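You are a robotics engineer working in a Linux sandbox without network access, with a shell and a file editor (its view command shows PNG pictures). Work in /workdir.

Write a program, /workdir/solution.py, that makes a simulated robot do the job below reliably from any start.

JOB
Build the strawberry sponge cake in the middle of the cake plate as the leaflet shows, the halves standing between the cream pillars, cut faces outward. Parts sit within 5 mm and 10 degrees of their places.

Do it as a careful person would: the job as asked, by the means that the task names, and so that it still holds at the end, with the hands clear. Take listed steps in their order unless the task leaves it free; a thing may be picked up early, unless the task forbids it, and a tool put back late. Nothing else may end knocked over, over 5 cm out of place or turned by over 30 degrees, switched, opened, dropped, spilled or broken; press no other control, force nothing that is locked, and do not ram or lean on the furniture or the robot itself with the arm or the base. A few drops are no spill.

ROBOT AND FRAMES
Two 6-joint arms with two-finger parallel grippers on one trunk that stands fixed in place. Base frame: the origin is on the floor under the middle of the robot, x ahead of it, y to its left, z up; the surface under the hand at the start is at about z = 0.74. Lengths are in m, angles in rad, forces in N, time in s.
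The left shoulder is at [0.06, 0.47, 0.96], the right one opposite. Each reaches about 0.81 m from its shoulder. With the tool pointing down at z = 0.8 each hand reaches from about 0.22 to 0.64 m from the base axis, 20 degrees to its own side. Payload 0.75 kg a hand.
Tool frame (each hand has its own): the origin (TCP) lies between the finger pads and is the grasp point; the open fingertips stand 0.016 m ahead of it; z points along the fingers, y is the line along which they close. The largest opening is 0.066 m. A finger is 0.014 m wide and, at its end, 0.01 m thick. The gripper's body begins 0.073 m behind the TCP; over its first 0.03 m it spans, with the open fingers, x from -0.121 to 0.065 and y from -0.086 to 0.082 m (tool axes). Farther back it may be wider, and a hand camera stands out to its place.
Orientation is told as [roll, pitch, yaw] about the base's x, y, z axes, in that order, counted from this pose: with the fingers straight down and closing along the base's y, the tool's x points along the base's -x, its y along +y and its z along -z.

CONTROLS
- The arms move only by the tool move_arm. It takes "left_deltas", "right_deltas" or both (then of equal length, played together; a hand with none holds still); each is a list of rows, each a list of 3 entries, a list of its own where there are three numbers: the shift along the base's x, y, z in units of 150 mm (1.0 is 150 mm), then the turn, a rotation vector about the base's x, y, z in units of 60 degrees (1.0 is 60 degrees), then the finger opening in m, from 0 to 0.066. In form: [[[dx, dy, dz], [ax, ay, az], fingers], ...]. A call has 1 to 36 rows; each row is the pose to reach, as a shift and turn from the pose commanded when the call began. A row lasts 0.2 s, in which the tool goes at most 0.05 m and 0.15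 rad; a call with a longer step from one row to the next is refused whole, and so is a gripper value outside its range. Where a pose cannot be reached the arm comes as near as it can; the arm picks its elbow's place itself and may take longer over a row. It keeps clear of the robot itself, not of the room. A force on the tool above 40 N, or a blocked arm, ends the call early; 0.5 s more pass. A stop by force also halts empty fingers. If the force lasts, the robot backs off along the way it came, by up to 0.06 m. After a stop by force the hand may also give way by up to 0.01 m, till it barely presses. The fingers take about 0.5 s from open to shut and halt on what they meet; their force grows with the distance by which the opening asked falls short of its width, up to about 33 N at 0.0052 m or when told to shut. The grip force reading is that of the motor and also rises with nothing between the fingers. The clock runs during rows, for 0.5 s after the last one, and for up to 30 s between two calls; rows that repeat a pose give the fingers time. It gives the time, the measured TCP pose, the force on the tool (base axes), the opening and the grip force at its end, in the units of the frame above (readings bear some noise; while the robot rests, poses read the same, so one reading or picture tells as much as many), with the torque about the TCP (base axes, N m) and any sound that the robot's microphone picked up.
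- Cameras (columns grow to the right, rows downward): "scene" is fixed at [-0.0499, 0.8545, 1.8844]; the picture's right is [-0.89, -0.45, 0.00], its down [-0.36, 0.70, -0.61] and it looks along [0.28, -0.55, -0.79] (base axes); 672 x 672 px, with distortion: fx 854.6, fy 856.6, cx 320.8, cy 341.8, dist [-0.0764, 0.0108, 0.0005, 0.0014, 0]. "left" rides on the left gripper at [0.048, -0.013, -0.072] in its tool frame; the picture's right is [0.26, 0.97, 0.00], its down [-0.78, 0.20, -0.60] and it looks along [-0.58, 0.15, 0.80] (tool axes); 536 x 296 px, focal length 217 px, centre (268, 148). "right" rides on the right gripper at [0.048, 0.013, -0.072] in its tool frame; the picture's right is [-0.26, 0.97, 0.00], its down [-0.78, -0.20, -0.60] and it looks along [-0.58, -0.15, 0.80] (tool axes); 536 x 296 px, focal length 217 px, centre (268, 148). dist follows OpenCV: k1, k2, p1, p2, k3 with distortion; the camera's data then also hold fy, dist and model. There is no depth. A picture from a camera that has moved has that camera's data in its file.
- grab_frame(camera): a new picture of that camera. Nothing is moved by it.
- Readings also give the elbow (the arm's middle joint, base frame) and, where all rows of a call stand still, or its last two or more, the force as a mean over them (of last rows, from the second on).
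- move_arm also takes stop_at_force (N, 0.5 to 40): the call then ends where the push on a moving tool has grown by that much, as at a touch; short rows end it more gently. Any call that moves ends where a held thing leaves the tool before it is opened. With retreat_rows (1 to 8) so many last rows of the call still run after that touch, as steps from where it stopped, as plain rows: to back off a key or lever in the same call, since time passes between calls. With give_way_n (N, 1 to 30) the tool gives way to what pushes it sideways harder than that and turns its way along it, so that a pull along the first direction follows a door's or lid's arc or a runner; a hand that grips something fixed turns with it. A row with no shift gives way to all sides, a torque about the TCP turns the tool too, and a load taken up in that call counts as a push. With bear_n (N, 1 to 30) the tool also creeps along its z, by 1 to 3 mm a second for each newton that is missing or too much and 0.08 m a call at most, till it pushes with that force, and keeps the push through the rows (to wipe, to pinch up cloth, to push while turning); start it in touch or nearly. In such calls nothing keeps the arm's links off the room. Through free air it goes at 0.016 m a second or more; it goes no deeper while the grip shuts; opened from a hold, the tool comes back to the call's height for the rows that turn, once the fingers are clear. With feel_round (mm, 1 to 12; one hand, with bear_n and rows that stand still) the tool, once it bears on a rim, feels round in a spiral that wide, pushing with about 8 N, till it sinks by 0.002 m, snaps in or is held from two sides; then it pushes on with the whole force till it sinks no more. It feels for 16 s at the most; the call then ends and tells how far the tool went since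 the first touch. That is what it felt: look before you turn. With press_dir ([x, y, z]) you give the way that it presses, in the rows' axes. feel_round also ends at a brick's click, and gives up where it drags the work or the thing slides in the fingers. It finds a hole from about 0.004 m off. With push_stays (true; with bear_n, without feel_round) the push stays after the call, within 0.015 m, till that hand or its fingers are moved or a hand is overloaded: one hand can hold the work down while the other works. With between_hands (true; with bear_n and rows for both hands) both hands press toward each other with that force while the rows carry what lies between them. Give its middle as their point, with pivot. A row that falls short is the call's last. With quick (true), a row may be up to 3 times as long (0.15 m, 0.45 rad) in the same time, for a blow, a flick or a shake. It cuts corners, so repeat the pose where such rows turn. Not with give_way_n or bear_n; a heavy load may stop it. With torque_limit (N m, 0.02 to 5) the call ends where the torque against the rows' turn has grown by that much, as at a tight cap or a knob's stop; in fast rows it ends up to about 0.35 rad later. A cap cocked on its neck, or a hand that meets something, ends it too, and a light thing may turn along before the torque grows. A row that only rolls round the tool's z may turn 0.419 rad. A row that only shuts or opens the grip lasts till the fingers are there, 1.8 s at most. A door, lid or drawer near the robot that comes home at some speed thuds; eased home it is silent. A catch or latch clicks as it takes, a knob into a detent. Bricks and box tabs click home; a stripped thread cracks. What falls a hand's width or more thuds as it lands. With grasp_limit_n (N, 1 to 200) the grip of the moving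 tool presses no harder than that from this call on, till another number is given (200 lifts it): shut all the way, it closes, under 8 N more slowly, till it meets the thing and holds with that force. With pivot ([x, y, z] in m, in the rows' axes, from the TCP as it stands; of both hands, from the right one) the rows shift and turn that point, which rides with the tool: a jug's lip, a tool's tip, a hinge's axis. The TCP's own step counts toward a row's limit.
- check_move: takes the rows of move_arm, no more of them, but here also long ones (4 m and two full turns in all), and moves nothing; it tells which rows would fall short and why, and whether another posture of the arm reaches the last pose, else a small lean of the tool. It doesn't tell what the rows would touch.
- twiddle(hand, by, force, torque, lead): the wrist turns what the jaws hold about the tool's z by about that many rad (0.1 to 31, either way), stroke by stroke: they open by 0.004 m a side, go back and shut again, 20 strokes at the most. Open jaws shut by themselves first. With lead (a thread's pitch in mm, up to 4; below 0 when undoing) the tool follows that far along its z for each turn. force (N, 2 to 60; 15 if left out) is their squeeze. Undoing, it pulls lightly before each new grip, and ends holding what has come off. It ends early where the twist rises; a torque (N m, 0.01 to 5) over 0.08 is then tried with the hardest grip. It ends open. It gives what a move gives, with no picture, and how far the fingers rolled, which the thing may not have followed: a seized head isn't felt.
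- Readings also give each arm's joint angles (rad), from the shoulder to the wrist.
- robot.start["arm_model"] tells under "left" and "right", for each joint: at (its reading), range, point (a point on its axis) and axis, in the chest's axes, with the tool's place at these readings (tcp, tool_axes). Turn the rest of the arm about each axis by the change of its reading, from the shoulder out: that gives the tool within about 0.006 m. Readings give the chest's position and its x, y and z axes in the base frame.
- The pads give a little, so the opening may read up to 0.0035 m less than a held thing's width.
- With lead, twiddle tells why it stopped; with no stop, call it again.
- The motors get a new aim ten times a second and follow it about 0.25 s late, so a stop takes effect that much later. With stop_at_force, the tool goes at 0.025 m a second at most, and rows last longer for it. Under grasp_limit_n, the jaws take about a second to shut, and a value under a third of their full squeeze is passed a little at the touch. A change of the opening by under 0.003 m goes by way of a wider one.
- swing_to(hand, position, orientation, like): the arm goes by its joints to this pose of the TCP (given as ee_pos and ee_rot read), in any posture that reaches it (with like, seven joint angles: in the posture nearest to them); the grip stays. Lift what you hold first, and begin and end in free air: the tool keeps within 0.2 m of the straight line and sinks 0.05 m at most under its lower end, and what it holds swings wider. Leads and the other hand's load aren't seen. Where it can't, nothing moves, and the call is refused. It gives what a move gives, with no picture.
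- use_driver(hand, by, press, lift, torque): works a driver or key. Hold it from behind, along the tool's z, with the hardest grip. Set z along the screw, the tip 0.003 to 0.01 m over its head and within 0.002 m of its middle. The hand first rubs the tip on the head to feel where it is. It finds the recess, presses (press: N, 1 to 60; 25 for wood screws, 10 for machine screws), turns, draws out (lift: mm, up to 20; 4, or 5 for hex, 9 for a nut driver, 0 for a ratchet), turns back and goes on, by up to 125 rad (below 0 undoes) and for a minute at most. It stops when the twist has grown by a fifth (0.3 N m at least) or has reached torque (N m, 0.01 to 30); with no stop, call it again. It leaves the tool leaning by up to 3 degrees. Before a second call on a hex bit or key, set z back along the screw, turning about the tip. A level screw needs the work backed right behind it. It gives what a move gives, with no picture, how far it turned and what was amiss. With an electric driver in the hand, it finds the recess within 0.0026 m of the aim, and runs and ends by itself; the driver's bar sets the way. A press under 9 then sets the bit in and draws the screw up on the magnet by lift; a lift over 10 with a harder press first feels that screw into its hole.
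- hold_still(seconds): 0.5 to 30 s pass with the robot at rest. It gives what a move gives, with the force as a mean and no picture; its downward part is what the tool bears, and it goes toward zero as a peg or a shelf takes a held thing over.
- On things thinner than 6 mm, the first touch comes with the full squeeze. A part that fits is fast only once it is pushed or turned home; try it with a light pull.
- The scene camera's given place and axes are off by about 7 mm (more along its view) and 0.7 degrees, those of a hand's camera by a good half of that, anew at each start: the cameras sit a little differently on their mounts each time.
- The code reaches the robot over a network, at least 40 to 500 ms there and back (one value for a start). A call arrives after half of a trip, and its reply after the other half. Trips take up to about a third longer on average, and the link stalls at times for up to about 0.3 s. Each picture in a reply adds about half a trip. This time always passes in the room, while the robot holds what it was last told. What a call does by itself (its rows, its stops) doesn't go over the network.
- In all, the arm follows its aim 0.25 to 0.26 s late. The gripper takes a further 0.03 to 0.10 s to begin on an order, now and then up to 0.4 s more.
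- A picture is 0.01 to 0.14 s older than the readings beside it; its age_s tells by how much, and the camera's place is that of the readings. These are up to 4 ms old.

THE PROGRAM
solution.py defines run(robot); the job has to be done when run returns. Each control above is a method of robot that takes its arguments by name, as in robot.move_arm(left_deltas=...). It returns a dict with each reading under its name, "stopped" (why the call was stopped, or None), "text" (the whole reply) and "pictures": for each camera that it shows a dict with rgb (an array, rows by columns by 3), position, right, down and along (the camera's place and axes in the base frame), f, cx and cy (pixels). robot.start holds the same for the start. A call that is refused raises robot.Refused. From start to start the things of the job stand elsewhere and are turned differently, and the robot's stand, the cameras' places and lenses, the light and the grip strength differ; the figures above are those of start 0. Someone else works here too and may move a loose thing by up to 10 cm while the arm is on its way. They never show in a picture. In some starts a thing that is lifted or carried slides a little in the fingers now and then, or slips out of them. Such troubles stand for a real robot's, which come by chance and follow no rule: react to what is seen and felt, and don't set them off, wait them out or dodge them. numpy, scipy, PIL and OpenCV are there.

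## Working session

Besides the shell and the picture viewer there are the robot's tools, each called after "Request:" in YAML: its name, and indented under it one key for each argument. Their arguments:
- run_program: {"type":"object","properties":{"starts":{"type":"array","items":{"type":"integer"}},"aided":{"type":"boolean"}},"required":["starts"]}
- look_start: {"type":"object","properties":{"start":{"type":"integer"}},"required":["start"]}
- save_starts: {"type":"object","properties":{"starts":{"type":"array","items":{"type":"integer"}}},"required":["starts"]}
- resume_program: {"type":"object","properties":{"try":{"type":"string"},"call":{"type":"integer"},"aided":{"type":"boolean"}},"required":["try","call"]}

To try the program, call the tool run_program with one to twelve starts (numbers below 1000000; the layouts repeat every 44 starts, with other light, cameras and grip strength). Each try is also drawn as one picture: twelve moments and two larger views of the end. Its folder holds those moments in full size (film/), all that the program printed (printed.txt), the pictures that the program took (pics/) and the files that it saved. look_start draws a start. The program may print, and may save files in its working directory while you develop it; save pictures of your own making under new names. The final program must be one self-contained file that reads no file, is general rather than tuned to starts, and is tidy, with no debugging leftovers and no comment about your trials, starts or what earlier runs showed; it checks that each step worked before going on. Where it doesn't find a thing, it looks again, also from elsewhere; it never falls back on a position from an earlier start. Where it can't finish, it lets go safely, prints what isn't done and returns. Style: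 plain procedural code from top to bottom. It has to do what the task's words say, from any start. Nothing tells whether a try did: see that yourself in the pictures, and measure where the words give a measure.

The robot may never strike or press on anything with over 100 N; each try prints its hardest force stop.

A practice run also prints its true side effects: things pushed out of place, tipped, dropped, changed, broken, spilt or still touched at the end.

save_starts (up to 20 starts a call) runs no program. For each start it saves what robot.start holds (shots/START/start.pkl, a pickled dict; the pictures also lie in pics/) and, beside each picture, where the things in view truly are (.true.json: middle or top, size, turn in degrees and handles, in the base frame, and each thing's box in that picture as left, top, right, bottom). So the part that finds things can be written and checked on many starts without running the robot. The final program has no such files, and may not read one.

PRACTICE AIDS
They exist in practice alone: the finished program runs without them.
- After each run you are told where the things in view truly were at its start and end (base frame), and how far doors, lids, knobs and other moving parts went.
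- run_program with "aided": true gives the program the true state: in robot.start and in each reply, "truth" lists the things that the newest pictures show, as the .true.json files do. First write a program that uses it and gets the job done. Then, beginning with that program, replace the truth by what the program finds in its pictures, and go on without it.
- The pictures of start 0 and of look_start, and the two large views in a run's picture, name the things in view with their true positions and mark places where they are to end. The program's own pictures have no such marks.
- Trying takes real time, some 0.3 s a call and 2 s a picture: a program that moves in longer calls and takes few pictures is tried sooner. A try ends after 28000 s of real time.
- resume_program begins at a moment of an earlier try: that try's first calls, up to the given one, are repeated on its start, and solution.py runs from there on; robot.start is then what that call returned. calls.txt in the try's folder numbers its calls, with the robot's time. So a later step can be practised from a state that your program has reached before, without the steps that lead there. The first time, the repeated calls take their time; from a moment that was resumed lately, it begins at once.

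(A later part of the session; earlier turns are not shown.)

```bash
cd /workdir; cat src/10_head.py src/15_kinds.py src/20_room.py
```

```text
"""Builds the strawberry sponge cake of the leaflet with two arms and their hand cameras."""
from contextlib import suppress
from itertools import product
from types import SimpleNamespace as Record

import cv2
import numpy as np
from scipy.ndimage import gaussian_filter1d, map_coordinates
from scipy.optimize import linear_sum_assignment
from scipy.spatial.transform import Rotation

UP = np.array([0.0, 0.0, 1.0])
SIXTH = np.pi / 3

# The robot. Joints: waist, shoulder, elbow, forearm roll, wrist pitch, wrist roll.
HANDS = ("left", "right")
SIDE = {"left": 1, "right": -1}
SHOULDER = {hand: np.array([0.06, 0.47 * SIDE[hand], 0.96]) for hand in HANDS}
UPPER_ARM, FOREARM, WRIST, KINK = np.hypot(0.3, 0.06), 0.3, 0.1997, np.arctan2(0.06, 0.3)
REACH = 0.592
JOINT_LOW = np.array([-2.6, -1.2, 0.5, -2.6, 0.25, -2.95])
JOINT_HIGH = np.array([2.6, 1.2, 2.7, 2.6, 2.12, 2.95])
FINGERS_DOWN = np.diag([-1.0, 1.0, -1.0])
WIDEST = 0.066
PINCH, HOVER = 0.008, 0.04
FRICTION_LAG = np.array([2.5, 12, 6, 3.5, 3.5, 2]) * 1e-3

# The errors of an arm, which are found from pictures: of its joints, its camera's mount and its stand.
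JOINTS, MOUNT_SHIFT, MOUNT_TURN, STAND_SHIFT, STAND_TURN = slice(0, 6), slice(6, 9), slice(9, 12), slice(12, 15), slice(15, 18)
LIKELY_ERRORS = np.array([20, 10, 10, 50, 25, 40, 4, 3, 4, 5, 5, 5, 4, 4, 2, 6, 6, 0.1]) * 1e-3
NO_ERRORS = np.zeros(18)

# The work place.
TABLE, TRAY_FLOOR, TRAY_RIM, PEDESTAL, PLATE_TOP = 0.74, 0.744, 0.752, 0.774, 0.75
TRAY_HALF = np.array([0.17, 0.14])
LEAFLET_LEAN, ABOVE_ALL = 0.44, 0.875

# Where the left hand goes for an overview, the right one opposite: x, y, heading and tilt in degrees.
OVERVIEW = [(0.52, 0.32, 60, 20), (0.33, 0.36, 40, 10), (0.46, 0.08, 20, 20), (0.25, 0.0, -20, 0),
            (0.25, 0.24, -20, 0), (0.39, 0.56, -80, 0), (0.52, 0.48, -80, 0), (0.46, 0.16, -100, 10)]

# Where in the left camera's picture a thing is best shown, clear of the fingers, in focal lengths from its centre.
CLOSE_AIMS = [(-0.31, -0.44), (0.05, -0.42), (0.42, -0.37)]
WIDE_AIMS = [(-0.3, -0.33), (0.03, -0.27), (0.36, -0.25)]
CAKE_AIMS = [(0.03, -0.1)]

HOP_COST = 3.0
SPONGES = {"right": "nested sponge", "left": "pillared sponge"}

world = Record()
dice = np.random.default_rng(0)


class Unfinished(Exception):
    """A step of the job cannot be done."""


class Lost(Exception):
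    """A part is not where it should be, or a move has failed; the step is tried again."""


# ---------------------------------------------------------------- kinematics

def turn(axis, angle):
    """Rotation matrices about axis 0, 1 or 2."""
    angle = np.asarray(angle, float)
    i, j = (axis + 1) % 3, (axis + 2) % 3
    R = np.zeros(angle.shape + (3, 3))
    R[..., axis, axis] = 1
    R[..., i, i] = R[..., j, j] = np.cos(angle)
    R[..., j, i] = np.sin(angle)
    R[..., i, j] = -np.sin(angle)
    return R


def rotation(vector):
    vector = np.asarray(vector, float)
    return Rotation.from_rotvec(vector.reshape(-1, 3)).as_matrix().reshape(vector.shape + (3,))


def turn_between(A, B):
    """The rotation vector that takes the axes A to B."""
    return Rotation.from_matrix(B @ np.swapaxes(A, -1, -2)).as_rotvec()


def place(p, R, points):
    """Points given in the frames (p, R), in the base frame."""
    return p[..., None, :] + points @ np.swapaxes(R, -1, -2)


def attitude(heading, tilt, roll=0.0):
    """Tool axes: the fingers lean by tilt from straight down toward the heading."""
    return turn(2, heading) @ turn(1, -np.asarray(tilt)) @ turn(0, roll) @ FINGERS_DOWN


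def wrap(angle, period=2 * np.pi):
    return (angle + period / 2) % period - period / 2


def length(v):
    return np.linalg.norm(v, axis=-1)


def unit(v):
    return v / np.maximum(length(v), 1e-12)[..., None]


def outward(angle):
    angle = np.asarray(angle, float)
    return np.stack([np.cos(angle), np.sin(angle), 0 * angle], -1)


def bearing(v):
    return np.arctan2(v[..., 1], v[..., 0])


def forward(hand, q, errors=None):
    """TCP and tool axes when the joints read q."""
    errors = world.arm[hand].errors if errors is None else errors
    q = q + errors[JOINTS]
    waist = rotation(errors[STAND_TURN]) @ turn(2, q[..., 0])
    upper = waist @ turn(1, q[..., 1] + KINK)
    fore = waist @ turn(1, q[..., 1] + q[..., 2])
    R = fore @ turn(2, q[..., 3]) @ turn(1, q[..., 4]) @ turn(2, q[..., 5])
    return SHOULDER[hand] + errors[STAND_SHIFT] + UPPER_ARM * upper[..., 2] + FOREARM * fore[..., 2] + WRIST * R[..., 2], R


def inverse(hand, p, R, errors=None, stretch=REACH + 0.004):
    """The joints' readings for a tool pose, elbow up; beyond reach the arm points there, stretched."""
    errors = world.arm[hand].errors if errors is None else errors
    stand = rotation(errors[STAND_TURN])
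    wrist = (p - WRIST * R[..., 2] - SHOULDER[hand] - errors[STAND_SHIFT]) @ stand
    span = np.clip(length(wrist), 0.1, stretch)
    bend = np.arccos((span ** 2 - UPPER_ARM ** 2 - FOREARM ** 2) / (2 * UPPER_ARM * FOREARM))
    waist, elbow = bearing(wrist), bend + KINK
    shoulder = (np.arctan2(length(wrist[..., :2]), wrist[..., 2]) - KINK
                - np.arctan2(FOREARM * np.sin(bend), UPPER_ARM + FOREARM * np.cos(bend)))
    M = np.swapaxes(stand @ turn(2, waist) @ turn(1, shoulder + elbow), -1, -2) @ R
    return np.stack([waist, shoulder, elbow, np.arctan2(M[..., 1, 2], M[..., 0, 2]), np.arccos(np.clip(M[..., 2, 2], -1, 1)),
                     np.arctan2(M[..., 2, 1], -M[..., 2, 0])], -1) - errors[JOINTS]


def extension(hand, p, R):
    """How far the wrist is from the shoulder."""
    return length(p - WRIST * R[..., 2] - SHOULDER[hand] - world.arm[hand].errors[STAND_SHIFT])


def reachable(hand, p, R):
    q = inverse(hand, p, R)
    return (extension(hand, p, R) < REACH) & (q > JOINT_LOW).all(-1) & (q < JOINT_HIGH).all(-1)


def read_pose(hand):
    R = Rotation.from_euler("xyz", world.reply[hand + "_ee_rot"]).as_matrix() @ FINGERS_DOWN
    return np.array(world.reply[hand + "_ee_pos"]), R


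def readings(hand, p, R):
    """The joints' readings behind a pose that the robot reports."""
    return inverse(hand, p, R, NO_ERRORS, UPPER_ARM + FOREARM - 1e-6)


def joints(hand):
    return readings(hand, *read_pose(hand))


def gap(hand):
    return world.reply[hand + "_gripper_width"]


def tool(hand):
    """Where the tool truly is."""
    return forward(hand, joints(hand))


# ---------------------------------------------------------------- the parts

def lathe(profile, angles=np.arange(16) * np.pi / 8):
    """Points on a body of revolution; the profile lists radius and height."""
    return np.vstack([radius * outward(angles) + height * UP for radius, height in profile])


def six(radius, *rest):
    return [(*(radius * outward(k * SIXTH))[:2], *rest) for k in range(6)]


def holds(width, opening, heights, headings, tilts, x=0.0):
    """Ways to hold a part: the tool's pose in the part's frame, the jaws' gaps, and a cost for a high grip."""
    return [Record(p=np.array([x, 0, height]) - PINCH * R[:, 2], R=R, width=width, opening=opening, cost=0.4 * rank)
            for rank, height in enumerate(heights) for heading in headings
            for R in attitude(np.radians(heading), np.radians(tilts))]


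BERRY_PROFILE = [(0.0094, 0.0), (0.012, 0.002), (0.0134, 0.005), (0.014, 0.01), (0.0126, 0.016), (0.0103, 0.022),
                 (0.0071, 0.027), (0.0039, 0.0305), (0.002, 0.032)]
PILLAR = lathe([(0.0115, 0.03), (0.0115, 0.058), (0.007, 0.064)])
BAND = [(0, 0, 0.001, 0.0791, "red", "foot"), (0, 0, 0.0215, 0.0791, "red", "top")]
DISC = [("", lathe([(0.08, 0), (0.08, 0.03)]))]
STEEP = np.arange(-60, 61, 7.5)
ANY_TILT = np.r_[-150:-60:15, STEEP, 75:151:15]

# Each part has its origin at its foot and z along its axis; the cut face of a half looks along x.
# posts: x, y, top and radius of cylinders that cover it.  circles: x, y, z, radius and look of its markings.
# bodies: colour and hull.  spins: how many turns about its axis leave it alike.  rests: its tilts on the table.
KINDS = {
    "pedestal": Record(posts=np.array([(0, 0, PEDESTAL - TRAY_FLOOR, 0.05)])),
    "holder": Record(posts=np.array([(0, 0, PEDESTAL - TRAY_FLOOR, 0.013)])),
    "hand": Record(
        posts=np.array([(x, y, z, 0.045) for x, y in ((-0.1, 0), (0.03, 0), (0, -0.06), (0, 0.06)) for z in (-0.07, -0.15)]
                       + [(0, 0, 0, 0.045), (0, 0, -0.26, 0.07)])),
    "plate": Record(
        posts=np.array([(0, 0, 0.01, 0.11)]),
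        circles=[(0, 0, 0.01, 0.0869, "dark", "line"), (0, 0, 0.01, 0.1037, "dark", "line")]),
    "pillared sponge": Record(
        posts=np.array([(0, 0, 0.03, 0.08), (0, 0, 0.0604, 0.0255)] + six(0.064, 0.064, 0.0115)),
        circles=BAND + [(0, 0, 0.0604, 0.0072, "dark", "hole")], bodies=DISC, count=1, spins=6, sunk=0.0,
        holds=holds(0.0516, WIDEST, [0.05, 0.055], range(0, 60, 15), STEEP)),
    "nested sponge": Record(
        posts=np.array([(0, 0, 0.03, 0.08), (0, 0, 0.046, 0.02)] + six(0.056, 0.035, 0.0205)),
        circles=BAND + six(0.056, 0.0323, 0.0178, "red", "rope"), bodies=DISC, count=1, spins=6, sunk=0.0,
        holds=holds(0.0395, 0.056, [0.042], range(0, 60, 15), STEEP)),
    "half": Record(
        posts=np.array([(-0.007, 0, 0.032, 0.008), (-0.005, 0.008, 0.022, 0.007), (-0.005, -0.008, 0.022, 0.007)]),
        bodies=[("red", lathe(BERRY_PROFILE, np.linspace(0.5, 1.5, 9) * np.pi) * (1.1, 1, 1))], count=6, spins=1, rests=[0.0],
        sure=0.4, sunk=0.0,
        holds=holds(0.014, 0.029, [0.013, 0.017, 0.021], (90, -90), STEEP, -0.0075)
        + holds(0.026, 0.039, [0.013, 0.017], (0, 180), ANY_TILT, -0.005)),
    "berry": Record(
        posts=np.array([(0, 0, 0.02, 0.014), (0, 0, 0.032, 0.009)]),
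        bodies=[("red", lathe(BERRY_PROFILE))], count=6, spins=24, rests=[0.0], sure=0.4, sunk=0.0,
        holds=holds(0.027, 0.042, [0.015, 0.019], [0], ANY_TILT)),
    "pick": Record(
        posts=np.array([(0, 0, z, 0.006) for z in (0.005, 0.02, 0.035, 0.05)] + [(0, 0, 0.082, 0.0105)]),
        bodies=[("green", lathe([(0.0105, 0.069), (0.0105, 0.082)])),
                ("green", lathe([(0.004, 0.0), (0.00525, 0.008), (0.00525, 0.069)]))], count=1, spins=24, rests=[1.49],
        sure=0.15, sunk=0.069,
        holds=holds(0.0203, 0.036, [0.08], [0], ANY_TILT)),
    "rose": Record(
        posts=np.array([(0, 0, z, 0.003) for z in (0.002, 0.01, 0.018, 0.026)] + six(0.009, 0.038, 0.011)
                       + six(0.013, 0.055, 0.011)),
        bodies=[("red", lathe([(0.017, 0.0362), (0.0212, 0.0415), (0.0238, 0.0506), (0.011, 0.058)])),
                ("green", lathe([(0.0005, 0.001), (0.002, 0.004), (0.002, 0.03)]))], count=1, spins=24, rests=[1.12, 1.52],
        sure=0.25, sunk=0.031,
        holds=holds(0.04, 0.058, [0.046], [0], ANY_TILT)),
}
SMALL = ("half", "berry", "pick", "rose")


def new_thing(kind, p, R=np.eye(3)):
    return Record(kind=kind, p=np.array(p, float), R=R, seen_by=None, fallen=False, slack=0.45 if kind in SMALL else 0.25)


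def forget(thing):
    world.things = [other for other in world.things if other is not thing]


def known(kind):
    return [thing for thing in world.things if thing.kind == kind]


def sponges():
    return known("pillared sponge") + known("nested sponge")


def hull(kind):
    return np.vstack([points for _, points in KINDS[kind].bodies])


def middle(kind):
    """The middle of a part's main body, in its own frame."""
    points = KINDS[kind].bodies[0][1]
    return (points.min(0) + points.max(0)) / 2


def centre(thing):
    return thing.p + thing.R @ middle(thing.kind)


# ---------------------------------------------------------------- room to move

def finger(opening, sign):
    """Points on one finger, in the tool frame."""
    z = np.array([0.0165, 0.013, 0.009, 0.004, -0.002, -0.008, -0.015, -0.022, -0.03, -0.04, -0.05, -0.062, -0.073])
    knots = [-0.073, -0.048, -0.03, 0.0, 0.0185]
    half_width = np.interp(z, knots, [0.028, 0.028, 0.02, 0.01, 0.0045])
    inner = np.interp(z, knots, [0.006, 0.006, 0.004, 0.0015, 0.0])
    outer = np.interp(z, knots, [0.026, 0.026, 0.021, 0.01, 0.002])
    return np.vstack([np.stack([a * half_width, sign * (opening / 2 + y), z], -1)
                      for a in (-1, 0, 1) for y in (inner, outer)])


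def block(x, y, z):
    return np.stack(np.meshgrid(np.linspace(*x), np.linspace(*y), np.linspace(*z)), -1).reshape(-1, 3)


def housing(hand):
    """Points on the fingers' rail, the camera and the motor, in the tool frame."""
    camera_y = -0.013 * SIDE[hand]
    return np.vstack([block((-0.04, 0.025, 4), (-0.086, 0.086, 9), (-0.105, -0.07, 2)),
                      block((0.042, 0.065, 3), (camera_y - 0.012, camera_y + 0.012, 3), (-0.097, -0.073, 2)),
                      block((-0.127, -0.07, 4), (-0.03, 0.03, 4), (-0.147, -0.093, 2)),
                      block((-0.04, 0.04, 2), (-0.03, 0.03, 2), (-0.22, -0.16, 2))])


def posts_of(thing):
    """Upright cylinders that cover a thing: x, y, radius and top."""
    shape = KINDS[thing.kind].posts
    tops = place(thing.p, thing.R, shape[:, :3])
    return np.c_[tops[:, :2], shape[:, 3], tops[:, 2] + length(thing.R[:2, 2]) * shape[:, 3]]


def posts(without=None):
    return np.vstack([np.zeros((0, 4))] + [posts_of(thing) for thing in world.things if thing is not without])


def over_rim(tray, points):
    """How far the points are outside the middle line of a tray's rim."""
    local = np.abs((points - tray.p) @ tray.R)[..., :2]
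    return (local - TRAY_HALF + 0.002).max(-1)


def clearance(clouds, obstacles):
    """The room left round each cloud of points; a height counts 2.5 times as much as a distance."""
    clouds = clouds.astype(np.float32)
    x, y, z = np.moveaxis(clouds, -1, 0)
    room = np.minimum(2.5 * (z - TABLE), (world.back - x) * np.cos(LEAFLET_LEAN) + (z - TABLE) * np.sin(LEAFLET_LEAN))
    for tray in world.trays:
        outside = over_rim(tray, clouds)
        room = np.minimum(room, np.maximum(np.abs(outside) - 0.002, 2.5 * (z - TRAY_RIM)))
        room = np.minimum(room, np.maximum(outside, 2.5 * (z - TRAY_FLOOR)))
    room = room.min(-1)
    middle = clouds.mean(-2)
    extent, lowest = length(clouds[..., :2] - middle[..., None, :2]).max(-1), z.min(-1)
    for px, py, radius, top in obstacles.astype(np.float32):
        near = np.maximum(length(middle[..., :2] - (px, py)) - extent - radius, 2.5 * (lowest - top)) < room
        gap = np.maximum(np.hypot(x[near] - px, y[near] - py) - radius, 2.5 * (z[near] - top))
        room[near] = np.minimum(room[near], gap.min(-1))
    return room


def hand_room(hand, p, R):
    """The clearance of the hand, and of what it holds, at these poses."""
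    points = np.vstack([finger(gap(hand), 1), finger(gap(hand), -1), housing(hand), world.arm[hand].load])
    return clearance(place(p, R, points), posts())


def grip_room(hand, p, R, grip, obstacles):
    """The clearance of the hand at these poses, both open and shut on a part; the housing needs more than the fingers."""
    points = np.vstack([finger(span, sign) for span in (grip.width, grip.opening) for sign in (1, -1)])
    return np.minimum(clearance(place(p, R, points), obstacles), clearance(place(p, R, housing(hand)), obstacles) - 0.01)
```

```bash
cd /workdir; cat src/30_motion.py src/40_camera.py
```

```text
# ---------------------------------------------------------------- motion

def sag(q):
    """By how much the soft joints must be led to bear the arm's weight."""
    upper, fore = np.sin(q[1] + KINK), np.sin(q[1] + q[2])
    return 1e-3 * np.array([0, -11 * (upper + fore), -8 * fore, 8 * fore * np.sin(q[3]) * np.sin(q[4]), 0, 0])


def command_for(hand, q):
    """The pose to command for the joints to read q, ahead of sag and friction."""
    return forward(hand, q + sag(q) + FRICTION_LAG * world.arm[hand].moving, NO_ERRORS)


def renew_command(hand):
    """Takes the arm to rest where the robot's own commanded pose puts it."""
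    world.arm[hand].command = command_for(hand, joints(hand))


def send(hand, poses, **options):
    """Plays the commanded poses as rows, minding the grip; tells whether they all ran."""
    arm = world.arm[hand]
    for first in range(0, len(poses), 20):
        part, (p0, R0) = poses[first:first + 20], arm.command
        rows = [[((p - p0) / 0.15).tolist(), (turn_between(R0, R) / SIXTH).tolist(), arm.opening] for p, R in part]
        world.reply = world.robot.move_arm(**{hand + "_deltas": rows}, **options)
        arm.command, (p, R) = part[-1], read_pose(hand)
        ran = not world.reply["stopped"] and length(p - part[-1][0]) < 0.07 and length(turn_between(R, part[-1][1])) < 0.2
        if not ran:
            log("ASTRAY", (p - arm.command[0]) * 1e3, np.degrees(turn_between(R, arm.command[1])))
            renew_command(hand)
        if arm.hop and abs(gap(hand) - arm.hop.grip.width) > arm.hop.grip.play:
            log("BAD GRIP", gap(hand))
            raise Lost("the %s is not held as it should be" % arm.hop.thing.kind)
        if not ran:
            return False
    return True


def drive(hand, path):
    """Follows a path of joint angles, one to a row."""
    arm = world.arm[hand]
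    poses, before, run = [arm.command], joints(hand), np.zeros(6)
    for q in path:
        run = np.where(run * (q - before) > 0, run, 0) + q - before
        arm.moving, before = np.where(np.abs(run) > 0.002, np.sign(run), arm.moving), q
        (p0, R0), (p, R) = poses[-1], command_for(hand, q)
        twist = turn_between(R0, R)
        count = int(max(length(p - p0) / 0.049, length(twist) / 0.147)) + 1
        poses += [(p0 + (p - p0) * k, rotation(twist * k) @ R0) for k in np.arange(1, count + 1) / count]
    return send(hand, poses[1:] + poses[-1:])


def paced(hand, path, step):
    """Spaces a dense joint path into rows of at most step, starting and ending gently."""
    p, R = forward(hand, path)
    cost = np.maximum(length(np.diff(p, axis=0)) / step, length(turn_between(R[:-1], R[1:])) / 0.135)
    done = np.r_[0, np.cumsum(cost + 1e-9)]
    speed = np.ones(int(done[-1] + 2.2))
    speed[0], speed[-1] = 0.5, 0.3
    marks = np.cumsum(speed) / speed.sum() * done[-1]
    return np.stack([np.interp(marks, done, angles) for angles in path.T], -1)


def straight(hand, start, end):
    share = np.linspace(0, 1, 12)[:, None]
    return inverse(hand, start[0] + share * (end[0] - start[0]),
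                   rotation(share * turn_between(start[1], end[1])) @ start[1])


def trim(hand, p, R, gain):
    """Learns from where the free hand has come to rest; returns by how much it missed p."""
    arm, (p_now, R_now) = world.arm[hand], tool(hand)
    arm.command = arm.command[0] - gain * (p - p_now), rotation(-gain * turn_between(R_now, R)) @ arm.command[1]
    return p - p_now


def glide(hand, p, R, step=0.012, gain=0.0):
    """A straight move; returns by how much the hand missed p."""
    path = straight(hand, tool(hand), (p, R))
    ran = drive(hand, paced(hand, path, step))
    return trim(hand, *forward(hand, path[-1]), gain * ran)


def travel(hand, p, R):
    """Goes to a pose through the air, over whatever is in the way."""
    for _ in range(3):
        p0, R0 = tool(hand)
        ends = hand_room(hand, np.array([p0, p]), np.array([R0, R]))
        for height in np.arange(min(p0[2], p[2]), 1.12, 0.02):
            up, down = (np.r_[a[:2], max(a[2], height)] for a in (p0, p))
            across = np.linspace(inverse(hand, up, R0), inverse(hand, down, R), 40)
            share = np.linspace(0, 1, 40)
            margin = np.minimum(0.05, 0.2 * np.minimum(share, 1 - share) * length(p - p0) + 0.025)
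            if (hand_room(hand, *forward(hand, across)) > np.minimum(margin, max(0.02, ends.min() - 0.005))).all():
                break
        legs = [straight(hand, (p0, R0), (up, R0))] if up[2] > p0[2] + 0.001 else []
        legs += [across] + ([straight(hand, (down, R), (p, R))] if down[2] > p[2] + 0.001 else [])
        if drive(hand, np.vstack([paced(hand, leg, 0.036) for leg in legs])):
            trim(hand, *forward(hand, legs[-1][-1]), 0.5)
            return
        p0, R0 = tool(hand)
        glide(hand, p0 + 0.04 * UP, R0)
    raise Lost("the %s arm is blocked" % hand)


def use(hand):
    """Parks every arm but this one on its own side."""
    for other in HANDS:
        if other != hand and not world.arm[other].parked:
            travel(other, np.array([0.26, 0.5 * SIDE[other], 1.03]), attitude(0.0, 0.0))
        world.arm[other].parked = other != hand


def fingers(hand, opening, **options):
    """Opens or shuts the fingers; returns how far apart they end."""
    arm = world.arm[hand]
    arm.opening = float(opening)
    send(hand, [arm.command] * 2, **options)
    return gap(hand)


# ---------------------------------------------------------------- cameras

def picture_axes(picture):
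    return np.array([picture["right"], picture["down"], picture["along"]]).T


def camera_pose(hand, q, errors):
    """Where the camera truly is when the joints read q."""
    shift, axes = world.arm[hand].mount
    p, R = forward(hand, q, errors)
    return p + R @ (shift + errors[MOUNT_SHIFT]), R @ rotation(errors[MOUNT_TURN]) @ axes


def project(view, points):
    local = (points - view.p) @ view.R
    return local[..., :2] / np.maximum(local[..., 2:], 0.004) * view.f + view.centre


def snap(hand):
    """A picture of a hand's camera, as colour maps that are blank where the fingers are."""
    arm, picture = world.arm[hand], world.robot.grab_frame(camera=hand)["pictures"][hand]
    R = picture_axes(picture) @ arm.mount[1].T
    view = Record(hand=hand, f=picture["f"], centre=np.array([picture["cx"], picture["cy"]]),
                  q=readings(hand, picture["position"] - R @ arm.mount[0], R))
    view.p, view.R = camera_pose(hand, view.q, arm.errors)
    light = np.log(picture["rgb"].astype(np.float32) + 12)
    blind = np.zeros(light.shape[:2], np.uint8)
    for sign in (1, -1):
        points = place(*forward(hand, view.q), finger(gap(hand), sign))
        cv2.fillConvexPoly(blind, cv2.convexHull(project(view, points).astype(np.int32)), 1)
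    light[cv2.dilate(blind, np.ones((13, 13), np.uint8)) > 0] = np.nan
    r, g, b = np.moveaxis(light, -1, 0)
    view.maps = {"red": r - g + 0.6 * (b - g), "green": g - r + 0.6 * (g - b), "dark": -r, "wood": g - b}
    return view


def sample(view, colour, pixels):
    return map_coordinates(view.maps[colour], [pixels[..., 1], pixels[..., 0]], order=1, cval=np.nan)


def colour_at(view, colour, points):
    return sample(view, colour, project(view, points))


def average(values, axis=0, doubt=0.0):
    """The mean of the values that were seen, drawn toward zero where few were."""
    values = np.asarray(values)
    return np.nansum(values, axis) / (np.isfinite(values).sum(axis) + doubt + 1e-9)


def in_sight(eye, points, obstacles):
    ray = (eye - points)[..., None, :]
    offset, rise = obstacles[:, :2] - points[..., None, :2], obstacles[:, 3] - points[..., None, 2]
    share = np.clip((offset * ray[..., :2]).sum(-1) / (length(ray[..., :2]) ** 2 + 1e-9), 0, rise / ray[..., 2])
    return ~((length(offset - share[..., None] * ray[..., :2]) < obstacles[:, 2] - 0.002) & (rise > 0.003)).any(-1)


def ground_grid(around, reach, step):
    x, y = (np.arange(c - r, c + r + step / 2, step) for c, r in zip(around[:2], np.broadcast_to(reach, 2)))
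    return np.stack(np.broadcast_arrays(x[:, None], y, around[2]), -1)


def best_of(candidates, scores):
    index = np.unravel_index(np.argmax(scores), scores.shape)
    return candidates[index], scores[index]


# ---------------------------------------------------------------- plate and sponges

def border_score(views, points, normals, coarseness):
    """How well wood shows outside a border and none inside it."""
    shift = (0.002 + 0.008 * coarseness) * normals
    return np.mean([np.clip(np.nan_to_num(colour_at(view, "wood", points + shift) - colour_at(view, "wood", points - shift)),
                            -0.3, 0.3).mean(-1) for view in views], 0)


def spot_plate(views, near, reach):
    """Roughly where the plate is, going by its edge."""
    grid, normals = ground_grid(np.r_[near[:2], PLATE_TOP], reach, 0.01), outward(np.arange(32) * np.pi / 16)
    return best_of(grid, border_score(views, grid[..., None, :] + 0.11 * normals, normals, 2.5))[0]


def plate_votes(view, grid, step):
    """How well a thin green ring of the plate's size shows round each point of the grid."""
    top = np.nan_to_num(colour_at(view, "green", grid), nan=0.0).astype(np.float32)
    ridge = np.clip(top - cv2.medianBlur(top, 5), 0, 0.1) * (top > -0.15)
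    offsets = length(ground_grid(np.zeros(3), 0.1, step)) - KINDS["plate"].circles[0][3]
    ring, halo = np.exp(-(offsets / 0.004) ** 2), np.exp(-(offsets / 0.01) ** 2)
    return cv2.filter2D(ridge, -1, ring / ring.sum() - halo / halo.sum(), borderType=cv2.BORDER_CONSTANT)


def find_plate(views, near):
    grid = ground_grid(np.r_[near[:2], PLATE_TOP], 0.15, 0.002)
    votes = np.mean([plate_votes(view, grid, 0.002) for view in views], 0)
    p, score = best_of(grid[50:-50, 50:-50], votes[50:-50, 50:-50])
    return new_thing("plate", np.r_[p[:2], TABLE]), score


def band_votes(view, p, R):
    """How well the pink band of a sponge shows, point by point, for each of these poses."""
    eye = (view.p - p)[:, None] @ R
    ring = 0.079 * outward(bearing(eye) + np.linspace(-1, 1, 9))
    below, low, high, above = (colour_at(view, "red", place(p, R, ring + z * UP)) for z in (-0.005, 0.006, 0.016, 0.027))
    return np.where(unit(eye - ring)[..., 2] < 0.92, np.clip(np.minimum(low - below, high - above), -0.05, 0.15), np.nan)


def find_sponge(kind, views, near, reach, lean=0.0):
    """A sponge within reach of a point, other than those that are known; lean is how much it may be tilted."""
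    def score(p, R, coarseness):
        votes = average(np.hstack([band_votes(view, p, R) for view in views]), 1, doubt=5)
        for other in sponges():
            votes[length(p - other.p) < 0.055] = 0
        return votes

    p = ground_grid(near, reach, 0.002 if lean else 0.004).reshape(-1, 3)
    R = rotation(dice.normal(size=p.shape) * (lean, lean, 0))
    if world.trays:
        p[:, 2] = floor_under(p, for_sponge=True) + 0.08 * length(R[:, :2, 2])
    p, R, best = search(score, p, R, np.array([0.006, 0.006, 0.03 * lean, 0.4 * lean, 0.4 * lean, 0]))
    return new_thing(kind, p, R), best


def nest_score(view, sponge, R):
    rings = np.vstack([lathe([(radius, z)]) + (x, y, 0) for x, y, z, radius, _, _ in KINDS[sponge.kind].circles[2:]])
    return np.clip(colour_at(view, "red", place(sponge.p, R, rings)), 0, 0.4)


def pillar_score(view, sponge, R):
    pillars = np.vstack([PILLAR + foot for foot in six(0.064, 0)])
    pixels, normals = outline(view, place(sponge.p, R, pillars).reshape(-1, len(PILLAR), 3), 48)
    step = sample(view, "dark", pixels + 1.2 * normals) - sample(view, "dark", pixels - 1.2 * normals)
    return np.minimum(np.abs(step), 0.25).reshape(len(R), -1)


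def find_yaw(views, sponge):
    """Turns the sponge's record by the least angle that matches its pillars or nests to the pictures."""
    top_score = pillar_score if sponge.kind == "pillared sponge" else nest_score
    R = sponge.R @ turn(2, np.radians(np.arange(-30, 30, 0.5)))
    scores = average(np.hstack([top_score(view, sponge, R) for view in views]), 1)
    sponge.R = R[gaussian_filter1d(scores, 2, mode="wrap").argmax()]


def trace(view, thing, reach):
    """Finds the thing's circles in a picture, at most reach pixels from where they are expected."""
    rays, circles, scales = [], [], []
    steps = np.arange(-reach - 6, reach + 6.1, 0.25)
    for x, y, z, radius, colour, look in KINDS[thing.kind].circles:
        ring = outward(np.linspace(0, 2 * np.pi, max(12, int(800 * radius)), endpoint=False))
        points, out = place(thing.p, thing.R, radius * ring + (x, y, z)), ring @ thing.R.T
        pixels = project(view, points)
        across = unit(project(view, points + 1e-4 * np.cross(thing.R[:, 2], out)) - pixels)[:, ::-1] * (1, -1)
        scale = 1e4 * (across * (project(view, points + 1e-4 * out) - pixels)).sum(-1)
        across *= np.sign(scale)[:, None]
        profile = sample(view, colour, pixels[:, None] + across[:, None] * steps[:, None])
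        soft = gaussian_filter1d(profile, 3, axis=1, truncate=2)
        if look == "line":
            response = soft - np.maximum(np.roll(soft, 12, 1), np.roll(soft, -12, 1))
        elif look == "rope":
            response = gaussian_filter1d(profile, 8, axis=1, truncate=2) - gaussian_filter1d(profile, 24, axis=1, truncate=1)
        else:
            response = (np.roll(soft, 3, 1) - np.roll(soft, -3, 1)) * (-1 if look == "top" else 1)
        response = response[:, 24:-24]
        best = response.argmax(1)
        good = (response.max(1) > 0.04) & (best > 0) & (best < response.shape[1] - 1)
        good &= in_sight(view.p, points, posts(without=thing)) & (length(points - view.p) < 0.5)
        if look in ("top", "foot"):
            good &= (unit(view.p - points) * out).sum(-1) > 0.35
        found = pixels + across * steps[24:-24][best, None]
        rays.append(np.c_[(found - view.centre) / view.f, np.ones(len(found))][good])
        circles.append(np.tile((x, y, z, radius), (good.sum(), 1)))
        scales.append(np.abs(scale[good]))
    return Record(view=view, thing=thing, rays=np.vstack(rays), circles=np.vstack(circles), scales=np.hstack(scales))


def misfit(sighting, camera, pose):
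    """By how many pixels the traced points miss their circles."""
    eye, rays = (camera[0] - pose[0]) @ pose[1], sighting.rays @ camera[1].T @ pose[1]
    points = eye + rays * ((sighting.circles[:, 2] - eye[2]) / rays[:, 2])[:, None]
    return (length(points[:, :2] - sighting.circles[:, :2]) - sighting.circles[:, 3]) * sighting.scales


def adjust(sightings, tolerance, hands=()):
    """Fits the things, and the errors of these hands, to the sightings; returns how many points fit in each."""
    things = list({id(s.thing): s.thing for s in sightings}.values())
    views = list({id(s.view): s.view for s in sightings}.values())
    freedoms = np.eye(6) if things[0].fallen else np.eye(6)[[0, 1, 5]]
    count = len(things) * len(freedoms)

    def unpack(x):
        moves, errors = x[:count].reshape(len(things), -1) @ freedoms, dict(zip(hands, x[count:].reshape(-1, len(NO_ERRORS))))
        poses = {id(t): (t.p + move[:3], rotation(move[3:]) @ t.R) for t, move in zip(things, moves)}
        cameras = {id(v): camera_pose(v.hand, v.q, errors[v.hand]) if v.hand in hands else (v.p, v.R) for v in views}
        return poses, cameras, errors

    def misfits(x):
        poses, cameras, _ = unpack(x)
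        return [misfit(s, cameras[id(s.view)], poses[id(s.thing)]) for s in sightings]

    likely = np.hstack([np.full(count, 0.3)] + [LIKELY_ERRORS] * len(hands))
    x = np.hstack([np.zeros(count)] + [world.arm[hand].errors for hand in hands])
    for _ in range(4):
        miss = np.hstack(misfits(x))
        slopes = np.stack([(np.hstack(misfits(x + 1e-6 * e)) - miss) / 1e-6 for e in np.eye(len(x))], -1)
        step = np.zeros(len(x))
        for _ in range(8):
            weighted = slopes.T / (1 + ((miss + slopes @ step) / tolerance) ** 2) / 9
            step = -np.linalg.solve(weighted @ slopes + np.diag(likely ** -2), weighted @ miss + x / likely ** 2)
        x += step
        if np.abs(step).max() < 0.003:
            break
    counts = np.array([(np.abs(miss) < 1.5).sum() for miss in misfits(x)])
    poses, cameras, errors = unpack(x)
    for thing in things:
        thing.p, thing.R = poses[id(thing)]
    for view in views:
        view.p, view.R = cameras[id(view)]
    for hand in hands:
        world.arm[hand].errors = errors[hand]
    return counts
```

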